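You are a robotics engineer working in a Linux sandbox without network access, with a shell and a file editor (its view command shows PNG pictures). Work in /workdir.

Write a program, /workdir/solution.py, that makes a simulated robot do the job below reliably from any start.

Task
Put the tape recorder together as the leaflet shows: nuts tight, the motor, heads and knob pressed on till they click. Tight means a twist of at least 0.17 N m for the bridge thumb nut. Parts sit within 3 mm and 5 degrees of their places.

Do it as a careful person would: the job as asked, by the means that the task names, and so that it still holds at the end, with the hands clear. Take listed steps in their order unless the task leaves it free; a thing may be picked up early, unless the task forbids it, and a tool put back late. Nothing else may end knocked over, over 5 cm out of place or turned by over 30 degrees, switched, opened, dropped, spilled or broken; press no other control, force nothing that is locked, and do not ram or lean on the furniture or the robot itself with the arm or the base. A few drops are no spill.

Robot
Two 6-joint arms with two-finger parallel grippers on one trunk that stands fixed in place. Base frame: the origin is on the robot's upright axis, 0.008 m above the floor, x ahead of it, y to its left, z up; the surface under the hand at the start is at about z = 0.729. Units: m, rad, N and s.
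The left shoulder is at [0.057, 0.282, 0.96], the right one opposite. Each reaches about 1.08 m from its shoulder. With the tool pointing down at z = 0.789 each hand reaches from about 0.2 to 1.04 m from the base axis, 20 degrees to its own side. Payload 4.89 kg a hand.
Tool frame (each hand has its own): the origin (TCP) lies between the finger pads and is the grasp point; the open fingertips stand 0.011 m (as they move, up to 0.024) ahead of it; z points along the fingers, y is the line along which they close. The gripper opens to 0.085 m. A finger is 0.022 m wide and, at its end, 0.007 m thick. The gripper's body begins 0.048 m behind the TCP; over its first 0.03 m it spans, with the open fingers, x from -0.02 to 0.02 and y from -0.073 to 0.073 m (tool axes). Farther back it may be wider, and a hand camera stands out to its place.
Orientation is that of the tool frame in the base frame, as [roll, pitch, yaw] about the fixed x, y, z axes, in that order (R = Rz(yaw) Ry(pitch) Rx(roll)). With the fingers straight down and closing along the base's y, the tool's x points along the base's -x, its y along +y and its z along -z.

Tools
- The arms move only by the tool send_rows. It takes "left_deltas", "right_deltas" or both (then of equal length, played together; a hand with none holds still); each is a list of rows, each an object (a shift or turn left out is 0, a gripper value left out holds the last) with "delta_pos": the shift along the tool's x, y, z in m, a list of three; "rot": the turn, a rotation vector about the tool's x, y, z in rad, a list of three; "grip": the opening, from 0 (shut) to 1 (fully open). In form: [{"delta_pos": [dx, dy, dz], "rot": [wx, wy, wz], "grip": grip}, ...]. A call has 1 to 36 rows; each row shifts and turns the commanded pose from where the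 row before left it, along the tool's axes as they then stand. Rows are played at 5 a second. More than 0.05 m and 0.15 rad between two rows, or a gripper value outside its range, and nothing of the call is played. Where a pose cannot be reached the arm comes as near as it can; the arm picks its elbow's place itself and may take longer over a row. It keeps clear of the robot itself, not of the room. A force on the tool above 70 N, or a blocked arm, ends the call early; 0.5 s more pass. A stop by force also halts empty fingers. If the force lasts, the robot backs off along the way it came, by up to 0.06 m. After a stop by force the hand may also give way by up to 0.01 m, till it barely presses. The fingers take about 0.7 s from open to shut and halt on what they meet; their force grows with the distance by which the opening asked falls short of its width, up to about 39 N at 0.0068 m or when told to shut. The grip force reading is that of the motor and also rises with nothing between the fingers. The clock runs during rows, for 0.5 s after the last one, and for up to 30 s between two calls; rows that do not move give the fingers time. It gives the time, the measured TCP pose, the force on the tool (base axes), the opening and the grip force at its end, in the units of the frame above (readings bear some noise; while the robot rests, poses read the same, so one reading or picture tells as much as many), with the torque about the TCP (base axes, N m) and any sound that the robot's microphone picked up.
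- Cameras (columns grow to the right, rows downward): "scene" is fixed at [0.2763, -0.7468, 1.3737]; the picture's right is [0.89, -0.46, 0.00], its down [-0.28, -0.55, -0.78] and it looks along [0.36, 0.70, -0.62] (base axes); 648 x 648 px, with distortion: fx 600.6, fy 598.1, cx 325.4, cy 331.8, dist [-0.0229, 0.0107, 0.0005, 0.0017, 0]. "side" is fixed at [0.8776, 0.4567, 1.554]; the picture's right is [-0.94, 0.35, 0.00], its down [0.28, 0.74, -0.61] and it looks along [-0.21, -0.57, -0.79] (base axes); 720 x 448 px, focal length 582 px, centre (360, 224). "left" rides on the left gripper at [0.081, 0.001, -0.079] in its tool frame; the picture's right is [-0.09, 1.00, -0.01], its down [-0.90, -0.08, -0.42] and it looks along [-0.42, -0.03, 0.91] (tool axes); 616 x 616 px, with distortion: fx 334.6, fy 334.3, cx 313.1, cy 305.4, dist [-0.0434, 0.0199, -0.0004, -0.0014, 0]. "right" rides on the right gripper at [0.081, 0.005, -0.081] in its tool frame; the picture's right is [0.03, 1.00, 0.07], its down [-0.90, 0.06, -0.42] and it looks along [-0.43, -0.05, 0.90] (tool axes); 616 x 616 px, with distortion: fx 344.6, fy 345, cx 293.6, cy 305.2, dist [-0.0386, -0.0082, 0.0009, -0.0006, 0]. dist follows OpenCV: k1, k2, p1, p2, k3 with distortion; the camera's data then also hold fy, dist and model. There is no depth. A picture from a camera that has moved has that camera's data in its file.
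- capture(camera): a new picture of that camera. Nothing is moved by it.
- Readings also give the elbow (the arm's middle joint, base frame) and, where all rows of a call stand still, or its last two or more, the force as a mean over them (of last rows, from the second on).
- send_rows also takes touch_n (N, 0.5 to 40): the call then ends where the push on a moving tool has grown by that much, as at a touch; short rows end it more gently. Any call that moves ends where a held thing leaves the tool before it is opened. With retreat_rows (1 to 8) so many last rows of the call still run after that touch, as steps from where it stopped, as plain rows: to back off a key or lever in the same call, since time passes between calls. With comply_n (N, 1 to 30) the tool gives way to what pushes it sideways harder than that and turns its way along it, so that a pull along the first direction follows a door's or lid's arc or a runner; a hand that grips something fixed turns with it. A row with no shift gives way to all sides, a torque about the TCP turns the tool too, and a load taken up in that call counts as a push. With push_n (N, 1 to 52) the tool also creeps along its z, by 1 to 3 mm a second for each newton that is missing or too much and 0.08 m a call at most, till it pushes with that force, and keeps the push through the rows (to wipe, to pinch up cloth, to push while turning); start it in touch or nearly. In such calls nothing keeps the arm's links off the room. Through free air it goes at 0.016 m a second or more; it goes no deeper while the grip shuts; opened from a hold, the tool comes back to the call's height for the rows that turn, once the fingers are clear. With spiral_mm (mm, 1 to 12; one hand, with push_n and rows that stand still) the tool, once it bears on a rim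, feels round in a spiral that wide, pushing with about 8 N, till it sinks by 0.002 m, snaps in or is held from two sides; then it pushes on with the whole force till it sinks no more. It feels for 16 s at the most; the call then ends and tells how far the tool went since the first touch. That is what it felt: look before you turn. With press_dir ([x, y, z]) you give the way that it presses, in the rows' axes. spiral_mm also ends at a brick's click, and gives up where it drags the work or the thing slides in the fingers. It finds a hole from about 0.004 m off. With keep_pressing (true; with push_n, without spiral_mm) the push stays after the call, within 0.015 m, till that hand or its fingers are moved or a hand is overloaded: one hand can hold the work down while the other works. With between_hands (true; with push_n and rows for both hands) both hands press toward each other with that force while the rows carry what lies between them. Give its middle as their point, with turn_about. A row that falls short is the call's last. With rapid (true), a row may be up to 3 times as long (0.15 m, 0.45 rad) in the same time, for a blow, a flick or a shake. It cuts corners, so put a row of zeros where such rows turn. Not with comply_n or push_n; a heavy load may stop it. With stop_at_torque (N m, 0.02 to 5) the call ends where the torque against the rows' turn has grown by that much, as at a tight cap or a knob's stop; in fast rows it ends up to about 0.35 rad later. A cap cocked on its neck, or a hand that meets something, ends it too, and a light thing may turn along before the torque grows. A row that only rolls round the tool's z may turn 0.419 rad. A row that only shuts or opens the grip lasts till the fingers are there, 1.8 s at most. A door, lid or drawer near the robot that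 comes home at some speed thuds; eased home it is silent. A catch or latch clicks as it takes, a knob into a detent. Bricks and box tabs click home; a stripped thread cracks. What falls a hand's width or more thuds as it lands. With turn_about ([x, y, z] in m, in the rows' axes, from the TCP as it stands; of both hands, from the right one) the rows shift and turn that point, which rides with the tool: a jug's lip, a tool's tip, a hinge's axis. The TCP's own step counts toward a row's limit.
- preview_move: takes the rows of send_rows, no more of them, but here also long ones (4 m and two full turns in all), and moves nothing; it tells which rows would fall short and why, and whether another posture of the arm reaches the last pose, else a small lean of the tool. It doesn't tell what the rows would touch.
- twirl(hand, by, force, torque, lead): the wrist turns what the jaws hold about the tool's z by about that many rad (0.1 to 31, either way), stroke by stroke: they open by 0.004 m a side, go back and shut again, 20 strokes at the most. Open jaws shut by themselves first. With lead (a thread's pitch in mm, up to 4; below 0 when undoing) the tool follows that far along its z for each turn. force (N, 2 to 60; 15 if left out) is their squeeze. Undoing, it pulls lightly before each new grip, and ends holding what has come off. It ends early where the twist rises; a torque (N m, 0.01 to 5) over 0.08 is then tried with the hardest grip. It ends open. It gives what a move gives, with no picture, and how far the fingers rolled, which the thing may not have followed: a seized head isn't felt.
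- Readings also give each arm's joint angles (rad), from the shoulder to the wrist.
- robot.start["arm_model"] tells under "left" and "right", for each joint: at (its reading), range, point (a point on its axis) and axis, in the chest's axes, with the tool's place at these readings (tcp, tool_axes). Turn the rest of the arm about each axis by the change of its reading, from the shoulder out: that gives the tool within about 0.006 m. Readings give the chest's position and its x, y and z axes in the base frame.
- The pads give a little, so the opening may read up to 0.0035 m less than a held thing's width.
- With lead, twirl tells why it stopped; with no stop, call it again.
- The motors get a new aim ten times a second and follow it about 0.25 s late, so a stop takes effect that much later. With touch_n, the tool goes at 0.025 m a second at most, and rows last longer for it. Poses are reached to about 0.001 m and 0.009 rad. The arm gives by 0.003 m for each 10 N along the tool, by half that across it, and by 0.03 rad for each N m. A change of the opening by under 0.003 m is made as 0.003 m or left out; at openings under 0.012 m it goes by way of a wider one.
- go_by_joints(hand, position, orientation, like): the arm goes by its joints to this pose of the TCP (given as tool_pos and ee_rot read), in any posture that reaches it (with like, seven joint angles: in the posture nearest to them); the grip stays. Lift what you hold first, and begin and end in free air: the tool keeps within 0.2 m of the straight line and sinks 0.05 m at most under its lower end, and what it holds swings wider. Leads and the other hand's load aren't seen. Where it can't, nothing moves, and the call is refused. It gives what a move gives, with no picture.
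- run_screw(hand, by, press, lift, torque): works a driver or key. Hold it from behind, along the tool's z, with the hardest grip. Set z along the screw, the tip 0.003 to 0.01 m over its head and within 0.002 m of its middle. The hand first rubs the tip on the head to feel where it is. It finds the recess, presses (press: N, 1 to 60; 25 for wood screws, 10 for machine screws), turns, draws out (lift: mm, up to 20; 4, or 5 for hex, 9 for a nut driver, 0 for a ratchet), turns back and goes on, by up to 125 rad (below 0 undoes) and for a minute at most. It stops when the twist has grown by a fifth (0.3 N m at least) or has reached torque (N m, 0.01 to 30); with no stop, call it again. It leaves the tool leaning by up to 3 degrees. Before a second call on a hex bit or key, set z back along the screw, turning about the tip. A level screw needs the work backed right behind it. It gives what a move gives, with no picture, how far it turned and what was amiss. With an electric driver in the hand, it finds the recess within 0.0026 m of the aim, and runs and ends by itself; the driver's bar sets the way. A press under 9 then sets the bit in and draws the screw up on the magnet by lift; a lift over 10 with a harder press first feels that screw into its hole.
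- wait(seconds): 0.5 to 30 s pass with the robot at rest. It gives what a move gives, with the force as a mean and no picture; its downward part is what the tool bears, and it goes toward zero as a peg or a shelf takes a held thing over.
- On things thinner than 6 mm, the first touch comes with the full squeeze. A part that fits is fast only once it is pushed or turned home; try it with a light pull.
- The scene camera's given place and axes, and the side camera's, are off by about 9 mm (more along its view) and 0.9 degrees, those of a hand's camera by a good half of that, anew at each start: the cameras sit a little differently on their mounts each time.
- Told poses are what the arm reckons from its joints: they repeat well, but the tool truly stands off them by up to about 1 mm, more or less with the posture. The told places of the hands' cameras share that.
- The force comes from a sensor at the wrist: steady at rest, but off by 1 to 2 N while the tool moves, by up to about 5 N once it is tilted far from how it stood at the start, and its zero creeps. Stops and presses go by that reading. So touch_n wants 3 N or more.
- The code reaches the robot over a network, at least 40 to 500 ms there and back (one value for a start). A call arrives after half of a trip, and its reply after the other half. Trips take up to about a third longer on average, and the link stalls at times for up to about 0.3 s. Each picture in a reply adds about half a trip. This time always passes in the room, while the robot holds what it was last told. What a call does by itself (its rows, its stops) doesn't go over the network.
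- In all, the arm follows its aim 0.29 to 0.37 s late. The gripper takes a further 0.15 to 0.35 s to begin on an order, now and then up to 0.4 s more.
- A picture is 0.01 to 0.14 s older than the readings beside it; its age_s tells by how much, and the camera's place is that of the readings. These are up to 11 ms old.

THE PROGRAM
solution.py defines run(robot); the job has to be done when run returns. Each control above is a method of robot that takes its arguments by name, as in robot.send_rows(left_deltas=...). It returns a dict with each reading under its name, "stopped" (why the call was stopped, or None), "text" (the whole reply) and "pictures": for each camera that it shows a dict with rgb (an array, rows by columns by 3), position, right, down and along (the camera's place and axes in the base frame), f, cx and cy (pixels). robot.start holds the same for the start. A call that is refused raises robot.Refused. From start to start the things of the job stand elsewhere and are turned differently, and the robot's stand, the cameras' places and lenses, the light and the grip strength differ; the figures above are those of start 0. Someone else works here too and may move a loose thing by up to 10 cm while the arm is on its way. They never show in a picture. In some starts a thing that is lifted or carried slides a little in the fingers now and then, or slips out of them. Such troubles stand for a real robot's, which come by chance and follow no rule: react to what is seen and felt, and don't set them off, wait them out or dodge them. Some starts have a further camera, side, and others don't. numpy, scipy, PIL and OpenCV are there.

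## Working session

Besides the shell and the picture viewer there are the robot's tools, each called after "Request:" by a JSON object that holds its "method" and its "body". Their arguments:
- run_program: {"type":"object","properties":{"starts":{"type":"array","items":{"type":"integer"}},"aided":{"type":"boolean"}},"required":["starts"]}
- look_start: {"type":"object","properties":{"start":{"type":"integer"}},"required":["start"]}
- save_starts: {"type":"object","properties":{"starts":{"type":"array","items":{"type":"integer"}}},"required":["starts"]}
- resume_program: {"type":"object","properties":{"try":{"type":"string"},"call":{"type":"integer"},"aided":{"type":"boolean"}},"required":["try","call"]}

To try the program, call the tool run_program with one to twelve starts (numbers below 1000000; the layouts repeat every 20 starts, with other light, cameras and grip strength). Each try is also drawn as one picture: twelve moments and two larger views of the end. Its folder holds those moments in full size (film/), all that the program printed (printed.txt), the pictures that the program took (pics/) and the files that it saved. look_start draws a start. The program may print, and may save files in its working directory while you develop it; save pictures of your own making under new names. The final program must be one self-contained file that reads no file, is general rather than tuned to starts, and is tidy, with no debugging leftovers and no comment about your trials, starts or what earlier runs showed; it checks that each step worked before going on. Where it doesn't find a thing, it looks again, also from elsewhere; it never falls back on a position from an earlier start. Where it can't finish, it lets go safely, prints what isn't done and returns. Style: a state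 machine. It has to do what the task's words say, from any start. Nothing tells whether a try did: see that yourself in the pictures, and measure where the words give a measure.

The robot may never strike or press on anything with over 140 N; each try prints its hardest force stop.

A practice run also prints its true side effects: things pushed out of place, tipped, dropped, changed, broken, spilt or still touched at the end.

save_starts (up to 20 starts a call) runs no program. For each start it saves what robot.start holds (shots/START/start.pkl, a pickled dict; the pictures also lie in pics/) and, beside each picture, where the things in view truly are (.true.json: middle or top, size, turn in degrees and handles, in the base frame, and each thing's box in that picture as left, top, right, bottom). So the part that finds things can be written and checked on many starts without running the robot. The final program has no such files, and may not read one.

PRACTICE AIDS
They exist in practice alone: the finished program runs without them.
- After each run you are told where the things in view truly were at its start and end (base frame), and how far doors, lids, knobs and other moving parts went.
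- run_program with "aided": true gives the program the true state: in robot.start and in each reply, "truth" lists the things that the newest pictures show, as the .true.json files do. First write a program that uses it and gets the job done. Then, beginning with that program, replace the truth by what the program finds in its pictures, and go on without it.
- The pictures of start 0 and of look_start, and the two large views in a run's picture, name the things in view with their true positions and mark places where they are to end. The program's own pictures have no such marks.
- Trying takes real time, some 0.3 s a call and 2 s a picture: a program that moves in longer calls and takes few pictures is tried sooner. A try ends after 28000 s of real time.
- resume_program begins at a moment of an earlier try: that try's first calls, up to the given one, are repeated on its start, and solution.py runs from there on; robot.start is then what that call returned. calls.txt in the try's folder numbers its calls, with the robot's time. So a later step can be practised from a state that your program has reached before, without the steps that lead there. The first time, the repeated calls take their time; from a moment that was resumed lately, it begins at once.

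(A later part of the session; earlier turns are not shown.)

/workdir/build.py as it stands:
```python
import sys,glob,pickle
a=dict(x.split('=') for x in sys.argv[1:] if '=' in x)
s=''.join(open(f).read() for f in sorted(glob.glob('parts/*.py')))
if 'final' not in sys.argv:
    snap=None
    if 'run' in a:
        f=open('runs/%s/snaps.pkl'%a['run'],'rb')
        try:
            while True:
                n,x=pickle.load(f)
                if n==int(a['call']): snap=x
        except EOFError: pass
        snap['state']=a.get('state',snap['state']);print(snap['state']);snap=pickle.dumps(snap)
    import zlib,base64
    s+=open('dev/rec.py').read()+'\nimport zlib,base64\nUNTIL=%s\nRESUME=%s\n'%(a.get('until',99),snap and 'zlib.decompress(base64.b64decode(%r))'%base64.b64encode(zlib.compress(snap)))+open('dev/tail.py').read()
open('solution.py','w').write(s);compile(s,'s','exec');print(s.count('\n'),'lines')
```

```bash
cd /workdir && cat parts/50_bench.py parts/60_planning.py dev/rec.py dev/off.py dev/logs.py dev/sub.py
```

```text
# --------------------------------------------------------------------------------------------------------- the bench

WORK_MIDDLE = np.array([0.72, 0.0, 0.735])  # where the first look is aimed
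MAP_CELL, MAP_SPAN = 0.005, 0.7
LEAST_SCORE = 0.18


def distance_from(cells):
    return cv2.distanceTransform((~cells).astype(np.uint8), cv2.DIST_L2, 5) * MAP_CELL


class Bench:
    """What is known of the work place: the case, the loose and the fitted parts, the mat and what else stands about."""

    def __init__(self):
        self.level, self.scale = WORK_MIDDLE[2], 1.0
        self.assembly, self.loose, self.decoys = [], [], []
        self.boards = self.fringes = np.empty((0, 3))
        steps = np.arange(-round(MAP_SPAN / MAP_CELL), round(MAP_SPAN / MAP_CELL) + 1) * MAP_CELL
        self.map_points = WORK_MIDDLE * (1, 1, 0) + steps[:, None, None] * X + steps[:, None] * Y
        self.bare = np.zeros(self.map_points.shape[:2], bool)
        self.mat = self.bare.copy()

    @property
    def case(self):
        return self.assembly[0]

    @property
    def things(self):
        return self.assembly + self.loose

    def shape(self, kind):
        return Shape(kind.pieces, self.scale)

    def holder(self, step):
        return next(thing for thing in self.assembly if thing.kind is step.holder)

    def seat(self, step):
        return self.holder(step).frame @ pose(np.array([*step.place, step.level]) * self.scale * MM)

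    def move_case(self, frame):
        change = frame @ inverse(self.case.frame)
        for thing in self.assembly:
            thing.frame = change @ thing.frame

    def cell(self, place):
        return tuple(np.clip(np.rint((place - self.map_points[0, 0])[:2] / MAP_CELL).astype(int), 0, len(self.bare) - 1))

    def around(self, place, radius):
        return np.linalg.norm((self.map_points - place)[..., :2], axis=2) < radius

    def footprints(self, things, margin=0.0):
        covered = np.zeros(self.bare.shape, np.uint8)
        for thing in things:
            cells = (thing.corners - self.map_points[0, 0])[:, 1::-1] / MAP_CELL
            cv2.fillConvexPoly(covered, cv2.convexHull(np.rint(cells).astype(np.int32)), 1)
        return distance_from(covered > 0) <= margin

    def chart(self, views):
        """Maps the bare stretches of the table, the mat that the case stands on, and the leaflet."""
        points = self.map_points + UP * self.level
        self.bare = self.footprints([self.case], 0.02)
        for view in views:
            colours = cv2.GaussianBlur(view.image / view.arm.mat_colour.astype(np.float32), (0, 0), 1.5)
            _, saturation, brightness = cv2.split(cv2.cvtColor(colours, cv2.COLOR_RGB2HSV))
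            slope = np.hypot(*np.gradient(np.log(brightness + 0.15)))
            plain = (saturation < 0.09) & (brightness > 0.45) & (brightness < 1.45) & (slope < FAINT)
            _, labels, sizes, _ = cv2.connectedComponentsWithStats(cv2.erode(plain.astype(np.uint8), np.ones((3, 3))))
            wide = ((sizes[:, cv2.CC_STAT_AREA] > 5000)[labels] & (labels > 0)).astype(np.uint8)
            steep = unit(view.eye - points)[..., 2] > 0.5
            self.bare |= steep & (cv2.remap(wide, view.project(points).astype(np.float32), None, cv2.INTER_NEAREST) > 0)
        open_ground = cv2.morphologyEx(self.bare.astype(np.uint8), cv2.MORPH_OPEN, np.ones((7, 7)))
        labels = cv2.connectedComponents(open_ground, connectivity=4)[1]
        outline = cv2.minAreaRect(cv2.findNonZero((labels == labels[self.cell(self.case.middle)]).astype(np.uint8)))
        self.mat = cv2.fillConvexPoly(0 * open_ground, np.rint(cv2.boxPoints(outline)).astype(np.int32), 1) > 0
        self.boards, self.fringes = leaning_boards(standing_points(views, self.level), self.level)

    def search(self, kinds, views, region, level, every_rest):
        """Candidates for the kinds in a region of the map, on a top at that level."""
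        shapes, seen = {kind: self.shape(kind) for kind in kinds}, {kind: [] for kind in kinds}
        for stride, group in ((1, [kind for kind in shapes if kind is not BRIDGE]), (2, set(shapes) & {BRIDGE})):
            size = 0.11 * stride
            for tile in np.unique(np.rint(self.map_points[region] / size), axis=0) if group else ():
                place = tile * size + UP * (level + 0.01)
                for view in nearest_views(views, place + COMPASS * size / 2.5, 3 * stride):
                    patch = Overhead(view, place, size / 2 + 0.005, 0.05 * stride, (0.8 + 0.2 * stride) * MM, stride)
                    for kind in group:
                        seen[kind] += sightings(patch, kind, shapes[kind], kind.rests[:None if every_rest else 1], level)
        found = []
        for kind, things in seen.items():
            things = [thing for thing in thin_out(things, 40) if region[self.cell(thing.middle)] and self.is_new(thing)]
            things = things[:2] if kind is BRIDGE else [grade(thing, views, self.assembly) for thing in things[:12]]
            found += [refine(thing, views, self.assembly, 1) for thing in thin_out(things, 4) if thing.score > 0.1]
        return sorted(found, key=lambda thing: -thing.score)

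    def take_stock(self, wanted, views, region, level, every_rest):
        """Looks for the wanted kinds, one of each entry, and adds what it finds to the loose parts."""
        wanted = list(wanted)
        for thing in self.search(wanted, views, region, level, every_rest):
            if thing.score > LEAST_SCORE and thing.kind in wanted and self.is_new(thing):
                wanted.remove(thing.kind)
                self.loose.append(thing)
                self.bare |= self.footprints([thing], 0.006 if thing.kind is BRIDGE else 0.011)

    def is_new(self, thing):
        """Whether no known thing fills the place that this one needs, and no close look has ruled it out."""
        for other in self.things:
            small, large = sorted((thing, other), key=lambda each: each.shape.extent)
            depths = large.shape.distances(apply(inverse(large.frame) @ small.frame, small.shape.spots)).min(axis=1)
            if (depths < -0.8 * MM).mean() > 0.2 or np.linalg.norm(thing.middle - other.middle) < 0.009:
                return False
        return not any(decoy.kind is thing.kind and apart(decoy.middle, thing.middle) < 0.005 for decoy in self.decoys)

    def roomy_spots(self, part):
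        """Places on the bare mat, well apart, where the part can be set down."""
        others = self.footprints([thing for thing in self.things if thing is not part])
        room = np.minimum(distance_from(others | ~self.bare | ~self.mat), 0.055)
        merit = np.where(room > part.shape.extent + 0.008, room, -1.0) if part.kind is not BRIDGE else room
        merit = merit - 0.04 * np.linalg.norm(self.map_points - (0.6, 0, 0), axis=2)
        spots = []
        while len(spots) < 8 and merit.max() > -0.5:
            spots.append(self.map_points[np.unravel_index(merit.argmax(), merit.shape)] + UP * self.level)
            merit[self.around(spots[-1], 0.07)] = -1
        return spots


# ---------------------------------------------------------------------------------------------------------- planning

HALF_PAD = 0.011
WRIST_RADIUS = 0.065
PICK_PLAY, PUT_PLAY = 0.012, 0.007  # how much wider than a part the fingers open
UPRIGHT = 28 * DEG
SET_DOWN_COST = 3.0


class Room:
    """The things around the hand as points, and what it costs to stand among them."""

    def __init__(self, bench, without=None):
        self.level = bench.level
        points = [bench.boards]
        for thing in bench.things:
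            if thing is not without:
                shape = thing.shape
                points += [thing.corners, apply(thing.frame, shape.spots)]
                if thing.kind in (CASE, BRIDGE):
                    grid = np.array([(x, y, 1) for x in np.linspace(-1, 1, 17) for y in np.linspace(-1, 1, 11)])
                    points.append(apply(thing.frame, shape.middles[0] + grid * shape.halves[0]))
        self.points = np.vstack(points)
        before_mat = bench.mat.any(axis=0) & ~np.maximum.accumulate(bench.mat, axis=0)
        unknown = ~bench.bare & ~before_mat
        beside_mat = bench.map_points[::3, ::3][(unknown & (distance_from(bench.mat) > 0.06))[::3, ::3]]
        clutter = [bench.map_points[unknown & bench.mat] + UP * 0.008, beside_mat + UP * 0.04, beside_mat + UP * 0.09]
        self.clutter = np.vstack([np.vstack(clutter) + UP * bench.level, bench.fringes])

    def clearance(self, arm, tool, gap):
        """How near the hand and wrist come to known things; all but the fingers keep a margin besides."""
        hand, wrist = hand_shape(gap), np.array(arm.posture(tool)[1:])
        points = self.points[self.points[:, 2] > apply(tool, hand.edge_points)[:, 2].min() - 0.3 * MM]
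        local = apply(inverse(tool), points)
        local = local[(np.abs(local - (0.02, 0, -0.085)) < (0.1, 0.1, 0.13)).all(axis=1)]
        margins = np.where(hand.halves[:, 1] > 0.01, 0.004, 0)
        return min((hand.distances(local) - margins).min(initial=0.02), wrist[:, 2].min() - self.level - WRIST_RADIUS,
                   np.linalg.norm(points[::3, None] - wrist, axis=2).min(initial=1) - WRIST_RADIUS)

    def crowding(self, arm, tool, gap):
        clearance = self.clearance(arm, tool, gap)
        if clearance < 0:
            return np.inf
        local = apply(inverse(tool), self.clutter)
        local = local[(np.abs(local[:, :2]) < 0.1).all(axis=1)]
        brushed = (hand_shape(gap).distances(local).min(axis=1) < 0.002).sum() \
            + (np.linalg.norm(self.clutter - arm.posture(tool)[2], axis=1) < WRIST_RADIUS).sum()
        return 3 * max(0.0, 1 - clearance / 0.006) ** 2 + 0.4 * np.sqrt(brushed)

    def easiest(self, arm, tools, gap, extra=None, limit=np.inf):
        """The cost and the index of the best of some tool poses, with an extra cost for each; None if none will do."""
        efforts = np.array([arm.effort(tool) for tool in tools]) + (0 if extra is None else extra)
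        best = limit, None
        for index in efforts.argsort():
            if efforts[index] >= best[0]:
                break
            cost = efforts[index] + self.crowding(arm, tools[index], gap)
            if cost < best[0]:
                best = cost, index
        return best if best[1] is not None else (np.inf, None)


@dataclass
class Grasp:
    """A way to hold a part: the tool in the part's frame, and the part's direction that is up when it is put down."""
    tool: np.ndarray
    width: float
    top: np.ndarray
    cost: float


@dataclass
class Plan:
    """One carry of a part: to its seat, or to a place on the mat from where that is easier."""
    cost: float
    arm: Arm = None
    grasp: Grasp = None
    pick: np.ndarray = None
    put: np.ndarray = None
    to_seat: bool = False


def grasp_at(shape, tip, axes, top, cost, piece=0):
    width = 2 * shape.halves[piece] @ (X if shape.is_round[piece] else np.abs(np.rint(axes[:, 1])))
    return Grasp(pose(tip - axes[:, 2] * tip_reach(width), axes), width, top, cost)


def top_grasps(part):
    """Grasps from above for a part that stands upright."""
    yaws = full_circle(1 if part.kind.is_round else 2 if part.kind is BRIDGE else 4)
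    leans, shifts = ((0,), (0, -12, 12, -24, 24)) if part.kind is BRIDGE else ((0, 15, -15, 30, -30), (0, -4, 4))
    for yaw, lean, shift in itertools.product(yaws, leans, shifts):
        rise = HALF_PAD * np.sin(lean * DEG)
        tip = turn(UP * yaw) @ (rise + shift * MM, 0, abs(rise) + part.kind.tips * part.shape.size)
        cost = abs(lean) / 15 + 0.8 * abs(shift) / max(shifts) + 0.5 * abs(np.sin(yaw))
        if not (lean and shift):
            yield grasp_at(part.shape, tip, tool_axes(yaw, lean * DEG), UP, cost)
            if part.kind is FLYWHEEL:
                yield grasp_at(part.shape, tip + UP * 0.018, tool_axes(yaw, lean * DEG), UP, cost + 1.5, piece=1)


def side_grasps(part):
    """Grasps for a part that lies: slanting ones that stand it up by a quarter turn, and steep ones that only move it."""
    shape, up = part.shape, part.frame[2, :3]
    ledge = part.kind.ledge * shape.size
    if part.tilt > 150 * DEG:
        swing, goals = np.pi / 2, [turn(UP * yaw) @ X for yaw in full_circle(8 if part.kind.is_round else 4)]
    else:
        swing, goals = min(part.tilt, 100 * DEG), [UP]
    for goal in goals:
        across = unit(np.cross(up, goal))
        top = turn(across * swing) @ up
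        ground = np.column_stack([np.cross(across, up), across, up])
        slants = [(yaw, lean, top) for low in np.array((41, 33, 25)) * DEG if swing - low < 60 * DEG
                  for yaw, lean in ((np.pi, low), (0, low - swing))]
        steep = [(yaw, lean, up) for yaw in (0, np.pi) for lean in (0, 20 * DEG, -20 * DEG)]
        for yaw, lean, new_top in slants + steep:
            axes = ground @ tool_axes(yaw, lean)
            floors = (shape.edge_points @ up).min(), ledge or (shape.edge_points @ top).min()
            depths = [max(floor + MM + HALF_PAD * abs(axes[:, 0] @ way), (ledge + 0.007) * way[2] - 0.004)
                      for floor, way in zip(floors, (up, top))]
            tip = np.linalg.solve([up, top, across], [*depths, across @ shape.middle])
            yield grasp_at(shape, tip, axes, new_top, abs(lean) if new_top is up else abs(abs(lean) - swing / 2))


class Planner:
    """Chooses the arm, the grasp and the turn of the hand for a part's next carry."""

    def __init__(self, bench, arms, part, seat):
        self.arms, self.part, self.seat = arms, part, seat
        self.room, self.spots = Room(bench, part), bench.roomy_spots(part)
        self.seat_costs = {arm: min(self.reach(arm, seat, grasp, PUT_PLAY)[0] + grasp.cost for grasp in top_grasps(part))
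                           for arm in arms}

    def reach(self, arm, frame, grasp, play, shunned=()):
        """The cost and the tool's pose for holding the part in a pose; a round part that stands offers many."""
        spins = full_circle(36 if self.part.kind.is_round and frame[2, 2] > np.cos(UPRIGHT) else 1)
        tools = [frame @ pose(axes=turn(UP * spin)) @ grasp.tool for spin in spins]
        extra = [sum(2 for other in shunned if apart(tool[:3, 3], other[:3, 3]) < 0.008
                     and abs(tool[:3, 1] @ other[:3, 1]) > 0.8) for tool in tools]
        cost, index = self.room.easiest(arm, tools, grasp.width + play, extra)
        return cost, tools[index or 0]

    def onward(self, frame):
        """What the rest of the way to the seat would cost from a pose on the mat."""
        part = self.part.at(frame)
        if part.tilt < UPRIGHT:
            above = pose(part.middle + UP * 0.02, tool_axes(0))
            return min(arm.effort(above) + self.seat_costs[arm] for arm in self.arms)
        picks = [self.reach(arm, frame, grasp, PICK_PLAY)[0] + grasp.cost for arm in self.arms
                 for grasp in side_grasps(part) if grasp.top @ frame[2, :3] < 0.9]
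        return min(picks) + round(part.tilt / (np.pi / 2)) * SET_DOWN_COST + min(self.seat_costs.values())

    def set_down(self, arm, grasp, limit=np.inf):
        """The cost and the tool's pose for setting the part down on the mat, with what it costs from there on."""
        axes = Rotation.align_vectors([UP], [grasp.top])[0].as_matrix()
        least = round(angle_between(grasp.top, UP) / (np.pi / 2)) * SET_DOWN_COST + min(self.seat_costs.values())
        frames = [resting_pose(self.part.shape, turn(UP * yaw) @ axes, spot)
                  for spot in self.spots for yaw in full_circle(12)]
        efforts = [arm.effort(frame @ grasp.tool) + apart(frame[:3, 3], self.part.middle) for frame in frames]
        best = np.inf, None
        for index in np.argsort(efforts):
            if efforts[index] + least + 0.3 >= min(best[0], limit):
                break
            frame, tool = frames[index], frames[index] @ grasp.tool
            cost = efforts[index] + self.room.crowding(arm, tool, grasp.width + PICK_PLAY)
            free = self.part.shape.distances(apply(inverse(frame), self.room.points)).min() > 0.008
            if free and cost + least < min(best[0], limit):
                best = min(best, (cost + self.onward(frame), tool), key=lambda entry: entry[0])
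        return best

    def plan(self, current_arm, shunned):
        """The cheapest plan; its cost is infinite if there is none. Picks like the shunned ones cost more."""
        upright, best, picks = self.part.tilt < UPRIGHT, Plan(np.inf), []
        for grasp, arm in itertools.product(top_grasps(self.part) if upright else side_grasps(self.part), self.arms):
            cost = grasp.cost + 0.3 * (arm is not current_arm)
            if cost < best.cost:
                pick_cost, pick = self.reach(arm, self.part.frame, grasp, PICK_PLAY, shunned)
                picks.append(Plan(cost + pick_cost, arm, grasp, pick))
                put_cost, put = self.reach(arm, self.seat, grasp, PUT_PLAY) if upright else (np.inf, None)
                if cost + pick_cost + put_cost < best.cost:
                    best = Plan(cost + pick_cost + put_cost, arm, grasp, pick, put, True)
        for start in sorted(picks, key=lambda plan: plan.cost + (plan.grasp.top @ self.part.frame[2, :3]) * SET_DOWN_COST):
            if start.cost + SET_DOWN_COST < best.cost:
                cost, put = self.set_down(start.arm, start.grasp, best.cost - start.cost - SET_DOWN_COST)
                if start.cost + SET_DOWN_COST + cost < best.cost:
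                    best = Plan(start.cost + SET_DOWN_COST + cost, start.arm, start.grasp, start.pick, put)
        return best


class Recorder:
    def __init__(self, robot):
        self._robot = robot
        self.start = robot.start
        self.Refused = robot.Refused
        self._file = open('log.pkl', 'wb')
        self._save('start', {}, robot.start)

    def _save(self, name, kwargs, reply):
        import pickle
        reply = dict(reply)
        if 'pictures' in reply:
            reply['pictures'] = {k: dict(p, rgb=cv2.imencode('.png', np.ascontiguousarray(p['rgb']))[1])
                                 for k, p in reply['pictures'].items() if k in ('left', 'right')}
        pickle.dump((name, kwargs, reply), self._file)
        self._file.flush()
        self.count = getattr(self, 'count', -1) + 1
        if 'time' in reply:
            self.time = reply['time']
        if reply.get('truth'):
            self.truth = reply['truth']

    def __getattr__(self, name):
        if name in ('count', 'truth', 'time'):
        def call(**kwargs):
            try:
                reply = getattr(self._robot, name)(**kwargs)
            except self._robot.Refused as error:
                self._save(name, kwargs, {'refused': str(error)})
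                raise
            self._save(name, kwargs, reply)
            return reply
        return call
import os;os.environ['OMP_NUM_THREADS']='1';os.environ['OPENBLAS_NUM_THREADS']='1'
import glob,sys,time
exec(open('dev/logs.py').read())
for _f in sorted(glob.glob('parts/*.py')): exec(compile(open(_f).read(),_f,'exec'))
np.set_printoptions(precision=2,suppress=True,linewidth=200)
SURVEYS=sorted(glob.glob('runs/00[67]_start*'),key=lambda r:int(r.split('start')[1]))
NAMES={'case':CASE,'head bridge':BRIDGE,'flywheel':FLYWHEEL,'motor':MOTOR,'platter':PLATTER,'nut':NUT,'guide':GUIDE,'knob':KNOB,'idler':IDLER,'pinch':ROLLER,'erase':ERASE_HEAD,'play':PLAY_HEAD,'full':FULL_REEL,'empty':EMPTY_REEL}
class Fake:
    def __init__(s,start): s.start=start
def replay(run):
    L=load(run);rb=Fake(L[0][2]);arms={s:Arm(rb,s) for s in('left','right')};views=[];truth=[]
    for i,r in enumerate(L):
        if 'refused' in r[2]: continue
        for t in r[2].get('truth') or []:
            if not any(u['name']==t['name'] and apart(u['centre'],t['centre'])<.01 for u in truth): truth.append(t)
        if r[0]=='capture':
            p=pic(r);v=View(p,arms[r[1]['camera']]);v.raw=p['rgb'];v.call=i;v.truth=r[2].get('truth');views.append(v)
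        elif 'left_tool_pos' in r[2]:
            for a in arms.values(): a.read(r[2])
    return arms,views,truth
def kind_of(t): return next((k for n,k in NAMES.items() if n in t['name']),None)
def true_scale(truth): return [t for t in truth if 'case' in t['name']][0]['size'][0]/.232
def true_frame(t,s):
    k=kind_of(t);R=turn(UP*t['yaw']*DEG)
    if k is MOTOR: R=turn(UP*(t['yaw']-90)*DEG)@turn(X*t['tilt']*DEG)
    elif k in(ERASE_HEAD,PLAY_HEAD): R=R@turn(X*t['tilt']*DEG)
    return pose(np.array(t['centre'])-R@Shape(k.pieces,s).middle,R)
def draw(thing,v,size=400,pad=12,blockers=(),text='',margin=4*MM):
    p,sl,off,w=edge_terms(thing,v,2,blockers,margin);uv=v.project(p);al=v.project(thing.outline(v.eye)[0])
    c=(al.min(0)+al.max(0))/2;r=(al.max(0)-al.min(0)).max()/2+pad;s=size/2/r
    M=np.array([[-s,0,size/2+s*c[0]],[0,-s,size/2+s*c[1]]])
    im=cv2.warpAffine(v.raw[:,:,::-1].copy(),M,(size,size),flags=cv2.INTER_CUBIC);im=(255*(im/255.)**.75).astype(np.uint8)
    for q,x in zip(uv@M[:,:2].T+M[:,2],w*EDGE_NOISE**2): cv2.circle(im,tuple(np.round(q*16).astype(int)),18,(0,255,0) if x>.3 else (255,0,255),-1,cv2.LINE_AA,4)
    cv2.putText(im,text,(3,14),0,.5,(0,0,0),3);cv2.putText(im,text,(3,14),0,.5,(0,255,255),1)
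    return im
def setup(run):
    arms,views,truth=replay(run);F,sc,cal=pickle.load(open('dev/calib.pkl','rb'))[run]
    for k,a in arms.items(): a.camera_fix=cal[k][0];learn_mat_colour(a,views,F[2,3])
    return arms,views,truth,Thing(CASE,Shape(CASE.pieces,sc),F),sc
def measure_dims(kind,G,pieces,frame,sc,views,blockers=(),free=(2,2,2,3,3,3),sig=1.,reaches=(3,3,2,2,2,2),margin=4*MM):
    keys=list(G);vals=np.zeros(6+len(keys));first=frame
    for reach in reaches:
        P={k:G[k]+d for k,d in zip(keys,vals[6:])};sh=Shape(pieces(P),sc);shs=[Shape(pieces(dict(P,**{k:P[k]+1e-4})),sc) for k in keys];terms=[]
        for v in views:
            eye=apply(inverse(frame),v.eye);p,w=sh.edges(eye);W=apply(frame,p);ok=~sh.hides(p,eye)&v.shows(W,margin)&in_sight(W,v.eye,blockers)
            sl,off,wt=v.measure(W[ok],w[ok]@frame[:3,:3].T,reach)
            J=[((apply(frame,s2.edges(eye)[0])-W)[ok]*sl).sum(1)/1e-4 if len(s2.edges(eye)[0])==len(p) else 0*off for s2 in shs]
            terms.append((np.column_stack([motion_columns(W[ok],sl,first),*J]),off,wt))
        vals=solve(terms,vals,np.r_[np.array(free)*np.repeat((MM,DEG),3),[sig]*len(keys)]);frame=first@motion(vals)
    return P,Thing(kind,sh,frame)
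KINDS={k.name:k for k in NAMES.values()}
def bench_of(n):
    b=Bench();b.level,b.scale,b.bare,b.mat,(b.boards,b.fringes),T=pickle.load(open('dev/bench%s.pkl'%n,'rb'))
    T=[Thing(KINDS[k],b.shape(KINDS[k]),f) for k,f in T];b.assembly=T[:1];b.loose=T[1:];return b
def srun(n): return next(r for r in SURVEYS if r.endswith('start%s'%n))
import pickle,cv2,numpy as np,glob
def load(run):
    if not run.startswith('runs'): run=glob.glob('runs/%s*'%run)[0] if '_' not in run else 'runs/'+run
    out=[];f=open(run+'/log.pkl','rb')
    while True:
        try: out.append(pickle.load(f))
        except (EOFError,pickle.UnpicklingError): return out
def pic(rec):
    side=rec[1]['camera'];p=dict(rec[2]['pictures'][side]);p['rgb']=cv2.imdecode(p['rgb'],1);return p
def sheet(ims,cols,name='v/a.png'):
    ims=list(ims)
    while len(ims)%cols: ims.append(ims[0]*0)
    cv2.imwrite(name,np.vstack([np.hstack(ims[k:k+cols]) for k in range(0,len(ims),cols)]))
def sub(f,a,b):
    import glob
    f=glob.glob('parts/%s*'%f)[0] if f.isdigit() else f
    s=open(f).read();assert s.count(a)==1,(f,s.count(a),a);open(f,'w').write(s.replace(a,b))
```

```bash
cd /workdir && python build.py until=6
```

```text
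1825 lines
```

Request:
{"method": "run_program", "body": {"starts": [0,1,2], "aided": true}}

```text
start 0: the program ran to its end; ended at 1062 s after 590 calls; force stops 0; side effects: none; picture: runs/014_start0/film.png
truly, at the start (base frame, m): tape recorder case middle [0.676, -0.162, 0.762], turned -93.0 degrees; capstan flywheel middle [0.513, 0.063, 0.749], turned -39.0 degrees; idler wheel middle [0.606, -0.342, 0.735], turned -169.0 degrees; reel platter middle [0.591, 0.211, 0.737], turned -2.0 degrees; reel platter middle [0.503, -0.004, 0.737], turned 64.0 degrees; head bridge middle [0.794, 0.11, 0.738], turned 4.0 degrees; pinch roller middle [0.497, -0.397, 0.735], turned -3.0 degrees; tape guide middle [0.486, -0.158, 0.736], turned 28.0 degrees; tape guide middle [0.562, -0.231, 0.736], turned 146.0 degrees; full tape reel middle [0.804, -0.007, 0.735], turned -10.0 degrees; empty tape reel middle [0.615, 0.019, 0.735], turned 39.0 degrees; tape motor middle [0.673, 0.205, 0.743], turned 108.0 degrees; bridge thumb nut middle [0.584, 0.155, 0.736], turned -109.0 degrees; bridge thumb nut middle [0.52, -0.23, 0.736], turned 69.0 degrees; erase head middle [0.812, -0.319, 0.735], turned 160.0 degrees; play head middle [0.615, 0.095, 0.735], turned 7.0 degrees
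truly, at the end (base frame, m): tape recorder case middle [0.676, -0.162, 0.762], turned -93.0 degrees; capstan flywheel middle [0.65, -0.192, 0.78], turned -72.0 degrees; idler wheel middle [0.665, -0.156, 0.767], turned -93.0 degrees; reel platter middle [0.712, -0.21, 0.769], turned -34.0 degrees; reel platter middle [0.717, -0.118, 0.769], turned 51.0 degrees; head bridge middle [0.536, 0.0, 0.738], turned -30.0 degrees; pinch roller middle [0.497, -0.397, 0.735], turned -3.0 degrees; tape guide middle [0.486, -0.158, 0.736], turned 28.0 degrees; tape guide middle [0.562, -0.231, 0.736], turned 146.0 degrees; full tape reel middle [0.804, -0.007, 0.735], turned -10.0 degrees; empty tape reel middle [0.615, 0.019, 0.735], turned 39.0 degrees; tape motor middle [0.673, -0.136, 0.756], turned 111.0 degrees; bridge thumb nut middle [0.584, 0.155, 0.736], turned -109.0 degrees; bridge thumb nut middle [0.52, -0.23, 0.736], turned 69.0 degrees; erase head middle [0.812, -0.319, 0.735], turned 160.0 degrees; play head middle [0.615, 0.095, 0.735], turned 7.0 degrees
Not fitted: bridge, thumb nut, thumb nut, play head, erase head, tape guide, tape guide, pinch roller, empty reel, full reel, knob
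left 11 t1062 motor:SET_DOWN>HUNT(slip) motor:CHOOSE>TAKE_STOCK bridge:AIM>HUNT(slip) bridge:AIM>RECOVER bridge:GRASP>INSPECT bridge:AIM>RECOVER bridge:AIM>RECOVER bridge:GRASP>INSPECT bridge:AIM>RECOVER bridge:AIM>RECOVER bridge:AIM>RECOVER bridge:GRASP>INSPECT bridge:GRASP>INSPECT bridge:AIM>RECOVER

start 1: the program ran to its end; ended at 1219 s after 635 calls; force stops 0; side effects: none; picture: runs/014_start1/film.png
truly, at the start (base frame, m): tape recorder case middle [0.636, 0.173, 0.778], turned -77.0 degrees; capstan flywheel middle [0.724, 0.495, 0.763], turned 103.0 degrees; idler wheel middle [0.5, -0.103, 0.749], turned -115.0 degrees; reel platter middle [0.509, 0.018, 0.752], turned 124.0 degrees; reel platter middle [0.636, 0.387, 0.752], turned 92.0 degrees; head bridge middle [0.482, 0.148, 0.762], turned -76.0 degrees; pinch roller middle [0.453, 0.016, 0.749], turned -81.0 degrees; tape guide middle [0.786, 0.066, 0.75], turned 140.0 degrees; tape guide middle [0.579, 0.358, 0.75], turned 102.0 degrees; full tape reel middle [0.599, -0.117, 0.749], turned 10.0 degrees; empty tape reel middle [0.811, -0.031, 0.749], turned 127.0 degrees; tape motor middle [0.636, 0.447, 0.758], turned 46.0 degrees; bridge thumb nut middle [0.707, -0.003, 0.75], turned 81.0 degrees; bridge thumb nut middle [0.49, 0.328, 0.75], turned 95.0 degrees; erase head middle [0.398, 0.266, 0.749], turned 177.0 degrees; play head middle [0.754, 0.042, 0.749], turned -178.0 degrees
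truly, at the end (base frame, m): tape recorder case middle [0.636, 0.173, 0.778], turned -77.0 degrees; capstan flywheel middle [0.618, 0.134, 0.796], turned 43.0 degrees; idler wheel middle [0.623, 0.176, 0.783], turned -59.0 degrees; reel platter middle [0.686, 0.134, 0.785], turned 137.0 degrees; reel platter middle [0.664, 0.229, 0.785], turned 74.0 degrees; head bridge middle [0.603, 0.195, 0.796], turned 5.0 degrees; pinch roller middle [0.453, 0.016, 0.749], turned -81.0 degrees; tape guide middle [0.786, 0.066, 0.75], turned 140.0 degrees; tape guide middle [0.579, 0.358, 0.75], turned 102.0 degrees; full tape reel middle [0.599, -0.117, 0.749], turned 10.0 degrees; empty tape reel middle [0.811, -0.031, 0.749], turned 127.0 degrees; tape motor middle [0.625, 0.198, 0.771], turned -167.0 degrees; bridge thumb nut middle [0.707, -0.003, 0.75], turned 81.0 degrees; bridge thumb nut middle [0.49, 0.328, 0.75], turned 95.0 degrees; erase head middle [0.398, 0.266, 0.749], turned 177.0 degrees; play head middle [0.754, 0.042, 0.749], turned -178.0 degrees
Not fitted: bridge, thumb nut, thumb nut, play head, erase head, tape guide, tape guide, pinch roller, empty reel, full reel, knob
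left 11 t1219 motor:GRASP>INSPECT motor:GRASP>INSPECT motor:CHECK>PRESS flywheel:AIM>HUNT(slip) bridge:AIM>RECOVER bridge:SET_DOWN>RECOVER bridge:SET_DOWN>RECOVER bridge:AIM>RECOVER bridge:AIM>RECOVER bridge:GRASP>INSPECT bridge:AIM>HUNT(slip) bridge:CHOOSE>TAKE_STOCK bridge:CHOOSE>TAKE_STOCK bridge:CHOOSE>TAKE_STOCK

start 2: the program ran to its end; ended at 1183 s after 574 calls; force stops 0; side effects: none; picture: runs/014_start2/film.png
truly, at the start (base frame, m): tape recorder case middle [0.653, 0.117, 0.774], turned -75.0 degrees; capstan flywheel middle [0.727, 0.399, 0.759], turned 121.0 degrees; idler wheel middle [0.636, -0.242, 0.745], turned -154.0 degrees; reel platter middle [0.657, 0.375, 0.748], turned -166.0 degrees; reel platter middle [0.518, -0.117, 0.748], turned 172.0 degrees; head bridge middle [0.508, 0.011, 0.758], turned -74.0 degrees; pinch roller middle [0.634, 0.254, 0.745], turned 23.0 degrees; tape guide middle [0.604, -0.27, 0.746], turned 166.0 degrees; tape guide middle [0.611, 0.309, 0.746], turned -52.0 degrees; full tape reel middle [0.812, 0.063, 0.745], turned 0.0 degrees; empty tape reel middle [0.789, -0.081, 0.745], turned 62.0 degrees; tape motor middle [0.726, 0.311, 0.754], turned 40.0 degrees; bridge thumb nut middle [0.458, -0.025, 0.746], turned -31.0 degrees; bridge thumb nut middle [0.667, -0.094, 0.746], turned -37.0 degrees; erase head middle [0.514, -0.207, 0.745], turned 147.0 degrees; play head middle [0.725, -0.234, 0.745], turned 4.0 degrees
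truly, at the end (base frame, m): tape recorder case middle [0.653, 0.117, 0.774], turned -75.0 degrees; capstan flywheel middle [0.637, 0.078, 0.792], turned 65.0 degrees; idler wheel middle [0.64, 0.12, 0.778], turned -78.0 degrees; reel platter middle [0.679, 0.174, 0.78], turned 175.0 degrees; reel platter middle [0.704, 0.081, 0.78], turned 177.0 degrees; head bridge middle [0.601, -0.065, 0.749], turned -150.0 degrees; pinch roller middle [0.634, 0.254, 0.745], turned 23.0 degrees; tape guide middle [0.604, -0.27, 0.746], turned 166.0 degrees; tape guide middle [0.611, 0.309, 0.746], turned -52.0 degrees; full tape reel middle [0.812, 0.063, 0.745], turned 0.0 degrees; empty tape reel middle [0.789, -0.081, 0.745], turned 62.0 degrees; tape motor middle [0.641, 0.142, 0.766], turned -165.0 degrees; bridge thumb nut middle [0.458, -0.025, 0.746], turned -31.0 degrees; bridge thumb nut middle [0.667, -0.094, 0.746], turned -37.0 degrees; erase head middle [0.514, -0.207, 0.745], turned 147.0 degrees; play head middle [0.725, -0.234, 0.745], turned 4.0 degrees
Not fitted: bridge, thumb nut, thumb nut, play head, erase head, tape guide, tape guide, pinch roller, empty reel, full reel, knob
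left 11 t1183 bridge:AIM>RECOVER bridge:AIM>RECOVER bridge:AIM>RECOVER bridge:AIM>RECOVER bridge:AIM>RECOVER bridge:AIM>RECOVER bridge:AIM>RECOVER bridge:AIM>RECOVER bridge:AIM>RECOVER bridge:AIM>RECOVER bridge:AIM>RECOVER bridge:AIM>RECOVER
```

```bash
cd /workdir && cut -c1-420 runs/014_start0/trace.txt | head -60
```

```text
0 t12 motor FIND_CASE>CALIBRATE: 
8 t70 motor CALIBRATE>TAKE_STOCK: s0.46; s0.36
51 t70 motor TAKE_STOCK>CHOOSE: stock 16 knob 0.72 thum 0.71 eras 0.68 thum 0.67 idle 0.65 pinc 0.64 flyw 0.64 plat 0.61 play 0.56 empt 0.56 full 0.56 tape 0.55 plat 0.54 brid 0.52 tape 0.51 moto 0.23
51 t70 motor CHOOSE>INSPECT: 
51 t108 motor INSPECT>GRASP: loc s0.29 (0.1 0.3 -0.1) tilt 83 turn 1; plan 3.3 left mat g0.0 lean 42>41 0s TRUE (-0.3 1.0 -0.3) t82 y0
57 t122 motor GRASP>SET_DOWN: fit moto (-0.0 -0.3 -0.0) <-0.1 -0.2 0.1>; s0.19 TRUE (0.0 1.1 -0.3) t82 y0
63 t127 motor SET_DOWN>HUNT: SLIP [0.653, 0.154, 0.871] TRUE (-27.2 23.0 -94.2) t82 y0
65 t142 motor HUNT>CHOOSE: case (0.0 0.0 0.0) 0.0 s0.00 LOST; stock 1; stock 1
74 t142 motor CHOOSE>TAKE_STOCK: 
74 t209 motor TAKE_STOCK>CHOOSE: case (0.3 -0.3 -0.4) -0.0 s0.30 ; stock 16 thum 0.69 thum 0.69 idle 0.66 knob 0.64 pinc 0.63 empt 0.62 plat 0.62 flyw 0.60 eras 0.59 full 0.59 play 0.58 tape 0.46 plat 0.45 brid 0.45 tape 0.29 moto 0.25
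117 t209 motor CHOOSE>INSPECT: 
117 t251 motor INSPECT>GRASP: loc s0.38 (-0.8 0.3 0.5) tilt 82 turn 1; plan 3.9 left mat g0.1 lean 33>49 0s TRUE (0.2 0.0 -0.5) t82 y0
124 t264 motor GRASP>SET_DOWN: fit moto (-0.3 0.1 0.2) <-0.2 -0.3 -0.3>; s0.39 TRUE (-0.2 0.2 -0.4) t82 y0
130 t276 motor SET_DOWN>INSPECT: sink 2.3T TRUE (0.3 0.6 0.1) t0 y0
135 t287 motor INSPECT>GRASP: loc s0.45 (0.4 0.1 0.8) tilt 1 turn 1; plan 0.2 left seat g0.0 lean 1>0 0s TRUE (-0.1 0.5 -0.7) t0 y0
142 t299 motor GRASP>AIM: fit moto (0.1 -0.2 0.0) <-0.0 0.0 0.0>; s0.27 TRUE (0.0 0.7 -0.7) t0 y0
148 t313 motor AIM>INSERT: case (-0.1 0.1 -0.1) 0.0 s0.35 ; case (-0.0 -0.0 -0.0) 0.0 s0.32 ; fit moto (-1.4 0.1 0.2) <0.3 0.2 -0.0> TRUE (-0.1 0.9 0.5) t1 y0
156 t329 motor INSERT>CHECK: settle4 (-0.3 -0.3 0.7); sink 2.0; push15 dz-0.3 F[-2.  2. 16.]; HEARD snap; push22 dz-1.0 F[-5.  3. 20.] CLICK TRUE (0.5 1.2 1.0) t0 y0
169 t339 motor CHECK>CHOOSE: case (0.0 -0.0 -0.0) -0.1 s0.29 ; fit moto (0.1 0.1 0.4) <0.1 0.3 -0.0>; s0.47
176 t339 flywheel CHOOSE>INSPECT: 
176 t350 flywheel INSPECT>GRASP: loc s0.61 (-0.5 0.0 0.5) tilt 0 turn 1; plan 0.2 left seat g0.0 lean 0>0 0s TRUE (-0.6 0.7 0.4) t0 y0
182 t362 flywheel GRASP>AIM: fit flyw (0.1 -0.1 0.0) <0.0 0.2 0.0>; s0.68 TRUE (-0.4 0.7 0.4) t0 y0
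188 t376 flywheel AIM>INSERT: case (-0.2 -0.1 -0.1) 0.1 s0.19 ; case (0.2 -0.0 -0.1) -0.1 s0.19 ; fit flyw (0.8 0.1 -0.1) <-0.1 0.3 0.0> TRUE (-0.1 0.0 -0.2) t0 y0
196 t388 flywheel INSERT>CHECK: settle4 (0.1 -0.2 0.1); sink 2.9 TRUE (0.5 0.2 -0.0) t0 y0
206 t397 flywheel CHECK>CHOOSE: case (-0.1 -0.2 -0.0) -0.1 s0.31 ; fit flyw (0.2 -0.4 0.7) <0.2 0.1 0.0>; s0.49
213 t397 idler CHOOSE>INSPECT: 
213 t410 idler INSPECT>GRASP: loc s0.70 (-0.2 0.1 0.2) tilt 0 turn 0; plan 0.1 right seat g0.0 lean 0>0 0s TRUE (-0.1 0.8 0.6) t0 y0
220 t423 idler GRASP>AIM: fit idle (0.1 0.1 0.0) <0.0 -0.0 -0.0>; s0.63 TRUE (-0.1 0.7 0.7) t0 y0
226 t435 idler AIM>INSERT: case (0.0 0.4 0.4) 0.2 s0.26 ; case (-0.2 0.0 -0.1) 0.0 s0.22 ; fit idle (-0.9 -0.0 0.4) <0.1 -0.7 0.0> TRUE (0.1 -0.6 0.9) t1 y0
234 t447 idler INSERT>CHECK: settle4 (0.6 -0.6 0.4); sink 2.6 TRUE (-0.2 -0.7 0.8) t0 y0
244 t459 idler CHECK>CHOOSE: case (0.4 -0.1 -0.7) 0.0 s0.36 ; fit idle (0.1 -0.3 1.5) <-0.5 0.0 -0.0>; s0.53
251 t459 platter CHOOSE>INSPECT: 
251 t470 platter INSPECT>GRASP: loc s0.69 (-0.1 0.3 -0.4) tilt 1 turn 1; plan 0.0 right seat g0.0 lean 1>0 0s TRUE (-0.7 0.2 0.3) t0 y0
257 t482 platter GRASP>AIM: fit plat (0.0 0.2 -0.1) <-0.0 -0.1 0.0>; s0.67 TRUE (-0.6 0.1 0.2) t0 y0
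263 t494 platter AIM>INSERT: case (-0.1 0.4 0.3) -0.1 s0.24 ; case (0.1 -0.1 0.2) 0.1 s0.28 ; fit plat (0.0 0.1 -0.8) <0.8 -0.4 0.0> TRUE (0.2 0.6 0.0) t1 y0
271 t508 platter INSERT>CHECK: settle4 (-0.4 -0.1 -0.3); sink 2.1 TRUE (0.2 -0.2 0.5) t0 y0
281 t518 platter CHECK>CHOOSE: case (-0.1 -0.2 -0.3) -0.0 s0.29 ; fit plat (-0.0 -0.0 -0.9) <-0.1 -0.2 0.0>; s0.54
288 t518 platter CHOOSE>INSPECT: 
288 t531 platter INSPECT>GRASP: loc s0.58 (-0.7 0.1 0.8) tilt 0 turn 1; plan 0.6 right seat g0.0 lean 0>0 0s TRUE (-0.6 0.6 -0.5) t0 y0
295 t547 platter GRASP>AIM: fit plat (0.2 -0.0 -0.0) <-0.0 -0.2 -0.0>; s0.69 TRUE (-0.4 0.8 -0.6) t0 y0
302 t561 platter AIM>INSERT: case (0.2 0.1 0.1) 0.0 s0.32 ; case (-0.3 -0.3 -0.1) -0.0 s0.33 ; fit plat (1.5 0.0 0.0) <0.3 0.1 -0.0> TRUE (0.9 0.5 0.0) t0 y0
310 t574 platter INSERT>CHECK: settle4 (-1.0 0.2 0.0); sink 2.5 TRUE (1.0 -0.0 0.3) t0 y0
320 t584 platter CHECK>CHOOSE: case (0.0 -0.1 -0.1) 0.1 s0.24 ; fit plat (0.0 0.6 -1.0) <-0.3 -0.1 -0.0>; s0.55
327 t584 bridge CHOOSE>INSPECT: 
327 t598 bridge INSPECT>GRASP: loc s0.53 (0.0 0.5 -0.1) tilt 1 turn 0; plan 0.2 left seat g0.0 lean 1>0 0s TRUE (-0.6 0.9 -1.4) t0 y0
334 t610 bridge GRASP>AIM: fit brid (0.1 0.0 0.0) <0.0 -0.0 -0.1>; s0.41 TRUE (-0.5 0.9 -1.4) t0 y0
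340 t612 bridge AIM>HUNT: SLIP [0.795, 0.109, 0.843] TRUE (-1.0 0.4 -90.9) t0 y-1
341 t630 bridge HUNT>CHOOSE: case (0.0 0.0 0.0) 0.0 s0.00 LOST; stock 1 brid 0.54(794.2 109.3 739.6) t1
351 t630 bridge CHOOSE>INSPECT: 
351 t648 bridge INSPECT>GRASP: loc s0.56 (-0.0 0.1 -0.2) tilt 1 turn 0; plan 0.2 left seat g0.0 lean 1>0 0s TRUE (-0.1 0.6 -1.4) t0 y0
357 t660 bridge GRASP>AIM: fit brid (0.1 -0.1 0.0) <-0.0 0.1 -0.1>; s0.41 TRUE (-0.0 0.7 -1.4) t0 y0
363 t672 bridge AIM>RECOVER: case (-0.1 -0.0 0.3) -0.2 s0.21 ; case (0.0 0.0 0.0) -0.0 s0.00 LOST TRUE (-0.2 0.2 0.0) t0 y0
371 t674 bridge RECOVER>SET_DOWN:  TRUE (-0.2 0.2 20.0) t0 y0
372 t684 bridge SET_DOWN>INSPECT: sink 2.5T TRUE (0.8 0.1 -0.9) t0 y0
376 t693 bridge INSPECT>GRASP: loc s0.51 (0.8 -0.3 0.9) tilt 1 turn 2; plan 0.2 left seat g0.0 lean 1>0 0s TRUE (0.0 0.5 -1.8) t0 y0
383 t708 bridge GRASP>INSPECT: fit brid (-0.1 -0.2 0.1) <0.3 0.0 -0.0>; s0.45 TRUE (2.0 4.7 -1.7) t0 y0
390 t718 bridge INSPECT>GRASP: loc s0.50 (2.6 3.8 -0.3) tilt 1 turn 0; plan 0.6 left seat g0.4 lean 1>0 0s TRUE (-0.5 0.8 -1.4) t0 y0
397 t731 bridge GRASP>AIM: fit brid (0.0 0.2 0.1) <0.4 0.2 -0.0>; s0.36 TRUE (-0.6 0.7 -1.3) t0 y0
403 t742 bridge AIM>RECOVER: case (0.1 0.2 0.1) 0.0 s0.21 ; case (0.0 0.0 0.0) -0.0 s0.00 LOST TRUE (0.4 1.1 -0.7) t1 y0
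411 t744 bridge RECOVER>SET_DOWN:  TRUE (0.4 1.1 19.3) t1 y0
```

```bash
cd /workdir && cut -c1-330 runs/014_start1/trace.txt | grep -v "CHOOSE>INSPECT" | head -24; echo; grep bridge runs/014_start1/trace.txt | cut -c1-260 | head -30
```

```text
0 t12 motor FIND_CASE>CALIBRATE: 
8 t74 motor CALIBRATE>TAKE_STOCK: s0.43; s0.33
51 t74 motor TAKE_STOCK>CHOOSE: stock 16 knob 0.69 thum 0.68 flyw 0.68 eras 0.65 thum 0.64 plat 0.63 empt 0.61 pinc 0.60 idle 0.60 full 0.59 plat 0.56 play 0.50 brid 0.49 tape 0.46 tape 0.44 moto 0.39
51 t113 motor INSPECT>GRASP: loc s0.50 (0.0 0.4 0.3) tilt 82 turn 1; plan 3.7 left mat g0.0 lean 41>41 0s TRUE (0.6 0.3 0.6) t82 y0
57 t121 motor GRASP>INSPECT: fit moto (0.6 -0.0 -0.5) <0.4 -0.1 0.4>; s0.00 TRUE (0.6 0.3 0.6) t82 y0
61 t131 motor INSPECT>GRASP: loc s0.52 (0.0 -0.0 -0.0) tilt 82 turn 0; plan 5.7 left mat g0.0 lean 41>41 0s TRUE (0.6 0.3 0.7) t82 y0
68 t139 motor GRASP>INSPECT: fit moto (0.5 0.1 -0.3) <-0.6 -0.0 -0.7>; s0.00 TRUE (0.6 0.3 0.7) t82 y0
72 t149 motor INSPECT>GRASP: loc s0.48 (-0.3 -0.3 0.0) tilt 82 turn 0; plan 6.6 left mat g0.0 lean 0>0 0s TRUE (0.9 0.6 0.6) t82 y0
79 t161 motor GRASP>SET_DOWN: fit moto (-0.2 -0.0 0.0) <-0.0 0.0 -0.5>; s0.20 TRUE (0.8 0.5 0.7) t82 y0
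85 t172 motor SET_DOWN>INSPECT: sink 3.1T TRUE (1.2 2.0 0.4) t82 y0
90 t183 motor INSPECT>GRASP: loc s0.46 (0.3 2.0 -0.2) tilt 83 turn 2; plan 3.6 left mat g0.3 lean 25>58 0s TRUE (0.9 0.0 0.7) t82 y0
97 t195 motor GRASP>SET_DOWN: fit moto (-0.1 0.3 0.1) <-0.1 -0.1 -0.3>; s0.31 TRUE (0.8 -0.3 0.7) t82 y0
103 t209 motor SET_DOWN>INSPECT: sink 4.4T TRUE (-0.2 0.6 -0.1) t0 y0
108 t221 motor INSPECT>GRASP: loc s0.43 (-0.9 0.2 0.1) tilt 1 turn 180; plan 0.1 left seat g0.0 lean 1>0 0s TRUE (0.7 0.4 -0.2) t0 y0
115 t234 motor GRASP>AIM: fit moto (-0.0 -0.0 0.0) <-0.0 -0.0 0.0>; s0.40 TRUE (0.7 0.4 -0.2) t0 y0
121 t246 motor AIM>INSERT: case (0.1 0.1 0.1) -0.0 s0.29 ; case (0.1 -0.1 0.0) 0.0 s0.30 ; fit moto (-0.6 -0.2 0.3) <-0.0 0.0 0.0> TRUE (0.1 0.4 -0.1) t1 y0
129 t265 motor INSERT>CHECK: settle4 (0.7 0.5 -0.5); sink 3.6T; push15 dz-0.2 F[-3.  0. 14.]; push22 dz-0.7 F[-6.  1. 21.]; push30 dz-0.9 F[-9. -0. 29.] TRUE (-0.3 0.2 -0.0) t0 y0
143 t276 motor CHECK>PRESS: case (-0.4 0.0 0.1) 0.0 s0.33 ; fit moto (0.6 0.2 1.0) <-0.1 -1.8 0.0>; s0.51 TRUE (-0.2 -0.2 0.3) t0 y0
150 t291 motor PRESS>CHECK: sink 4.3T; push15 dz-0.2 F[-1. -0. 14.]; push25 dz-0.1 F[-3.  0. 24.]; HEARD snap; push35 dz-0.9 F[-7.  1. 33.] CLICK TRUE (-0.2 -0.2 -0.7) t0 y0
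157 t300 motor CHECK>CHOOSE: case (0.1 0.2 -0.1) -0.0 s0.36 ; fit moto (0.4 0.1 -0.0) <-0.2 -1.4 0.0>; s0.52
164 t311 flywheel INSPECT>GRASP: loc s0.63 (-0.5 0.2 0.6) tilt 0 turn 0; plan 0.0 left seat g0.0 lean 0>0 0s TRUE (1.0 0.5 0.2) t0 y0
170 t327 flywheel GRASP>AIM: fit flyw (-0.2 -0.1 0.0) <0.1 0.3 -0.0>; s0.76 TRUE (0.8 0.5 0.2) t0 y0
178 t331 flywheel AIM>HUNT: HEARD thud; SLIP [0.661, 0.283, 0.861] TRUE (21.4 90.2 -95.0) t0 y0
180 t346 flywheel HUNT>CHOOSE: case (-0.2 0.1 0.2) -0.0 s0.25 ; stock 1 flyw 0.57(681.4 372.2 762.9) t0

339 t595 bridge CHOOSE>INSPECT: 
339 t607 bridge INSPECT>GRASP: loc s0.43 (-0.5 0.1 -0.1) tilt 0 turn 2; plan 0.1 left seat g0.0 lean 0>0 0s TRUE (0.3 -0.2 -0.4) t0 y0
345 t619 bridge GRASP>AIM: fit brid (-0.2 0.1 0.0) <0.0 -0.0 -0.0>; s0.38 TRUE (0.2 -0.0 -0.4) t0 y0
351 t632 bridge AIM>RECOVER: case (-0.4 0.1 0.0) -0.0 s0.22 ; case (0.0 0.0 0.0) -0.0 s0.00 LOST TRUE (0.5 -0.5 -1.1) t0 y0
359 t634 bridge RECOVER>SET_DOWN:  TRUE (0.5 -0.5 18.9) t0 y0
360 t641 bridge SET_DOWN>RECOVER:  TRUE (-108.5 19.5 -62.1) t12 y77
362 t643 bridge RECOVER>SET_DOWN:  TRUE (-110.5 19.5 -42.1) t12 y77
363 t651 bridge SET_DOWN>RECOVER:  TRUE (-103.5 -54.5 -71.1) t6 y17
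366 t653 bridge RECOVER>SET_DOWN:  TRUE (-103.5 -54.5 -50.1) t6 y17
367 t663 bridge SET_DOWN>INSPECT: sink 11.6T TRUE (3.2 1.9 -2.6) t15 y-1
372 t674 bridge INSPECT>GRASP: loc s0.48 (3.1 1.2 -2.4) tilt 14 turn 14; plan 0.5 left seat g0.4 lean 14>0 0s TRUE (0.1 0.8 -0.2) t15 y0
379 t687 bridge GRASP>AIM: fit brid (0.3 0.3 -0.0) <0.1 -0.2 0.1>; s0.35 TRUE (1.0 0.4 -0.2) t14 y0
385 t700 bridge AIM>RECOVER: case (0.0 0.0 -0.1) -0.0 s0.21 ; case (0.0 0.0 0.0) 0.0 s0.00 LOST TRUE (-0.2 -0.3 -0.7) t1 y0
393 t702 bridge RECOVER>SET_DOWN:  TRUE (-0.2 -0.3 19.3) t1 y-1
394 t711 bridge SET_DOWN>INSPECT: sink 12.7T TRUE (1.4 0.6 -3.8) t15 y0
398 t722 bridge INSPECT>GRASP: loc s0.48 (1.6 0.8 -3.6) tilt 14 turn 14; plan 0.5 left seat g0.4 lean 14>0 0s TRUE (-0.2 -0.2 -0.2) t15 y0
405 t734 bridge GRASP>AIM: fit brid (0.1 0.0 0.0) <0.0 -0.3 0.1>; s0.35 TRUE (0.8 0.7 -0.2) t15 y0
411 t746 bridge AIM>RECOVER: case (0.1 -0.2 -0.0) 0.0 s0.20 ; case (0.0 0.0 0.0) 0.0 s0.00 LOST TRUE (-0.1 0.4 -0.8) t1 y0
419 t749 bridge RECOVER>SET_DOWN:  TRUE (-0.1 0.4 20.2) t1 y0
420 t758 bridge SET_DOWN>INSPECT: sink 12.3T TRUE (1.4 1.0 -3.4) t15 y0
424 t769 bridge INSPECT>GRASP: loc s0.47 (1.0 0.5 -3.0) tilt 14 turn 14; plan 0.5 left seat g0.4 lean 14>0 0s TRUE (0.4 0.5 -0.4) t15 y0
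431 t783 bridge GRASP>INSPECT: fit brid (0.2 0.4 -0.1) <0.1 -0.3 0.2>; s0.36 TRUE (4.1 2.1 -1.4) t14 y0
438 t795 bridge INSPECT>GRASP: loc s0.43 (3.5 1.7 -0.7) tilt 13 turn 1; plan 0.9 left seat g0.8 lean 13>0 0s TRUE (0.6 0.4 -0.7) t14 y0
445 t807 bridge GRASP>AIM: fit brid (0.1 0.1 -0.0) <0.1 -0.1 0.0>; s0.34 TRUE (-0.4 0.2 -0.6) t14 y0
451 t812 bridge AIM>HUNT: SLIP [0.594, 0.188, 0.861] TRUE (-14.4 1.8 -51.1) t11 y-8
453 t827 bridge HUNT>CHOOSE: case (-0.2 0.1 0.2) 0.0 s0.21 ; stock 1; stock 1
462 t827 bridge CHOOSE>TAKE_STOCK: 
462 t906 bridge TAKE_STOCK>CHOOSE: case (0.2 -0.1 -0.1) -0.0 s0.21 ; stock 11 knob 0.64 thum 0.61 thum 0.61 empt 0.59 full 0.58 pinc 0.55 eras 0.54 play 0.53 tape 0.50 tape 0.47; stock 1; stock 1
505 t906 bridge CHOOSE>TAKE_STOCK: 
505 t1000 bridge TAKE_STOCK>CHOOSE: case (0.4 -0.1 1.0) 0.2 s0.28 ; stock 11 thum 0.68 knob 0.67 thum 0.59 empt 0.57 full 0.56 pinc 0.56 eras 0.50 tape 0.50 tape 0.50 play 0.45; stock 1; stock 1
```

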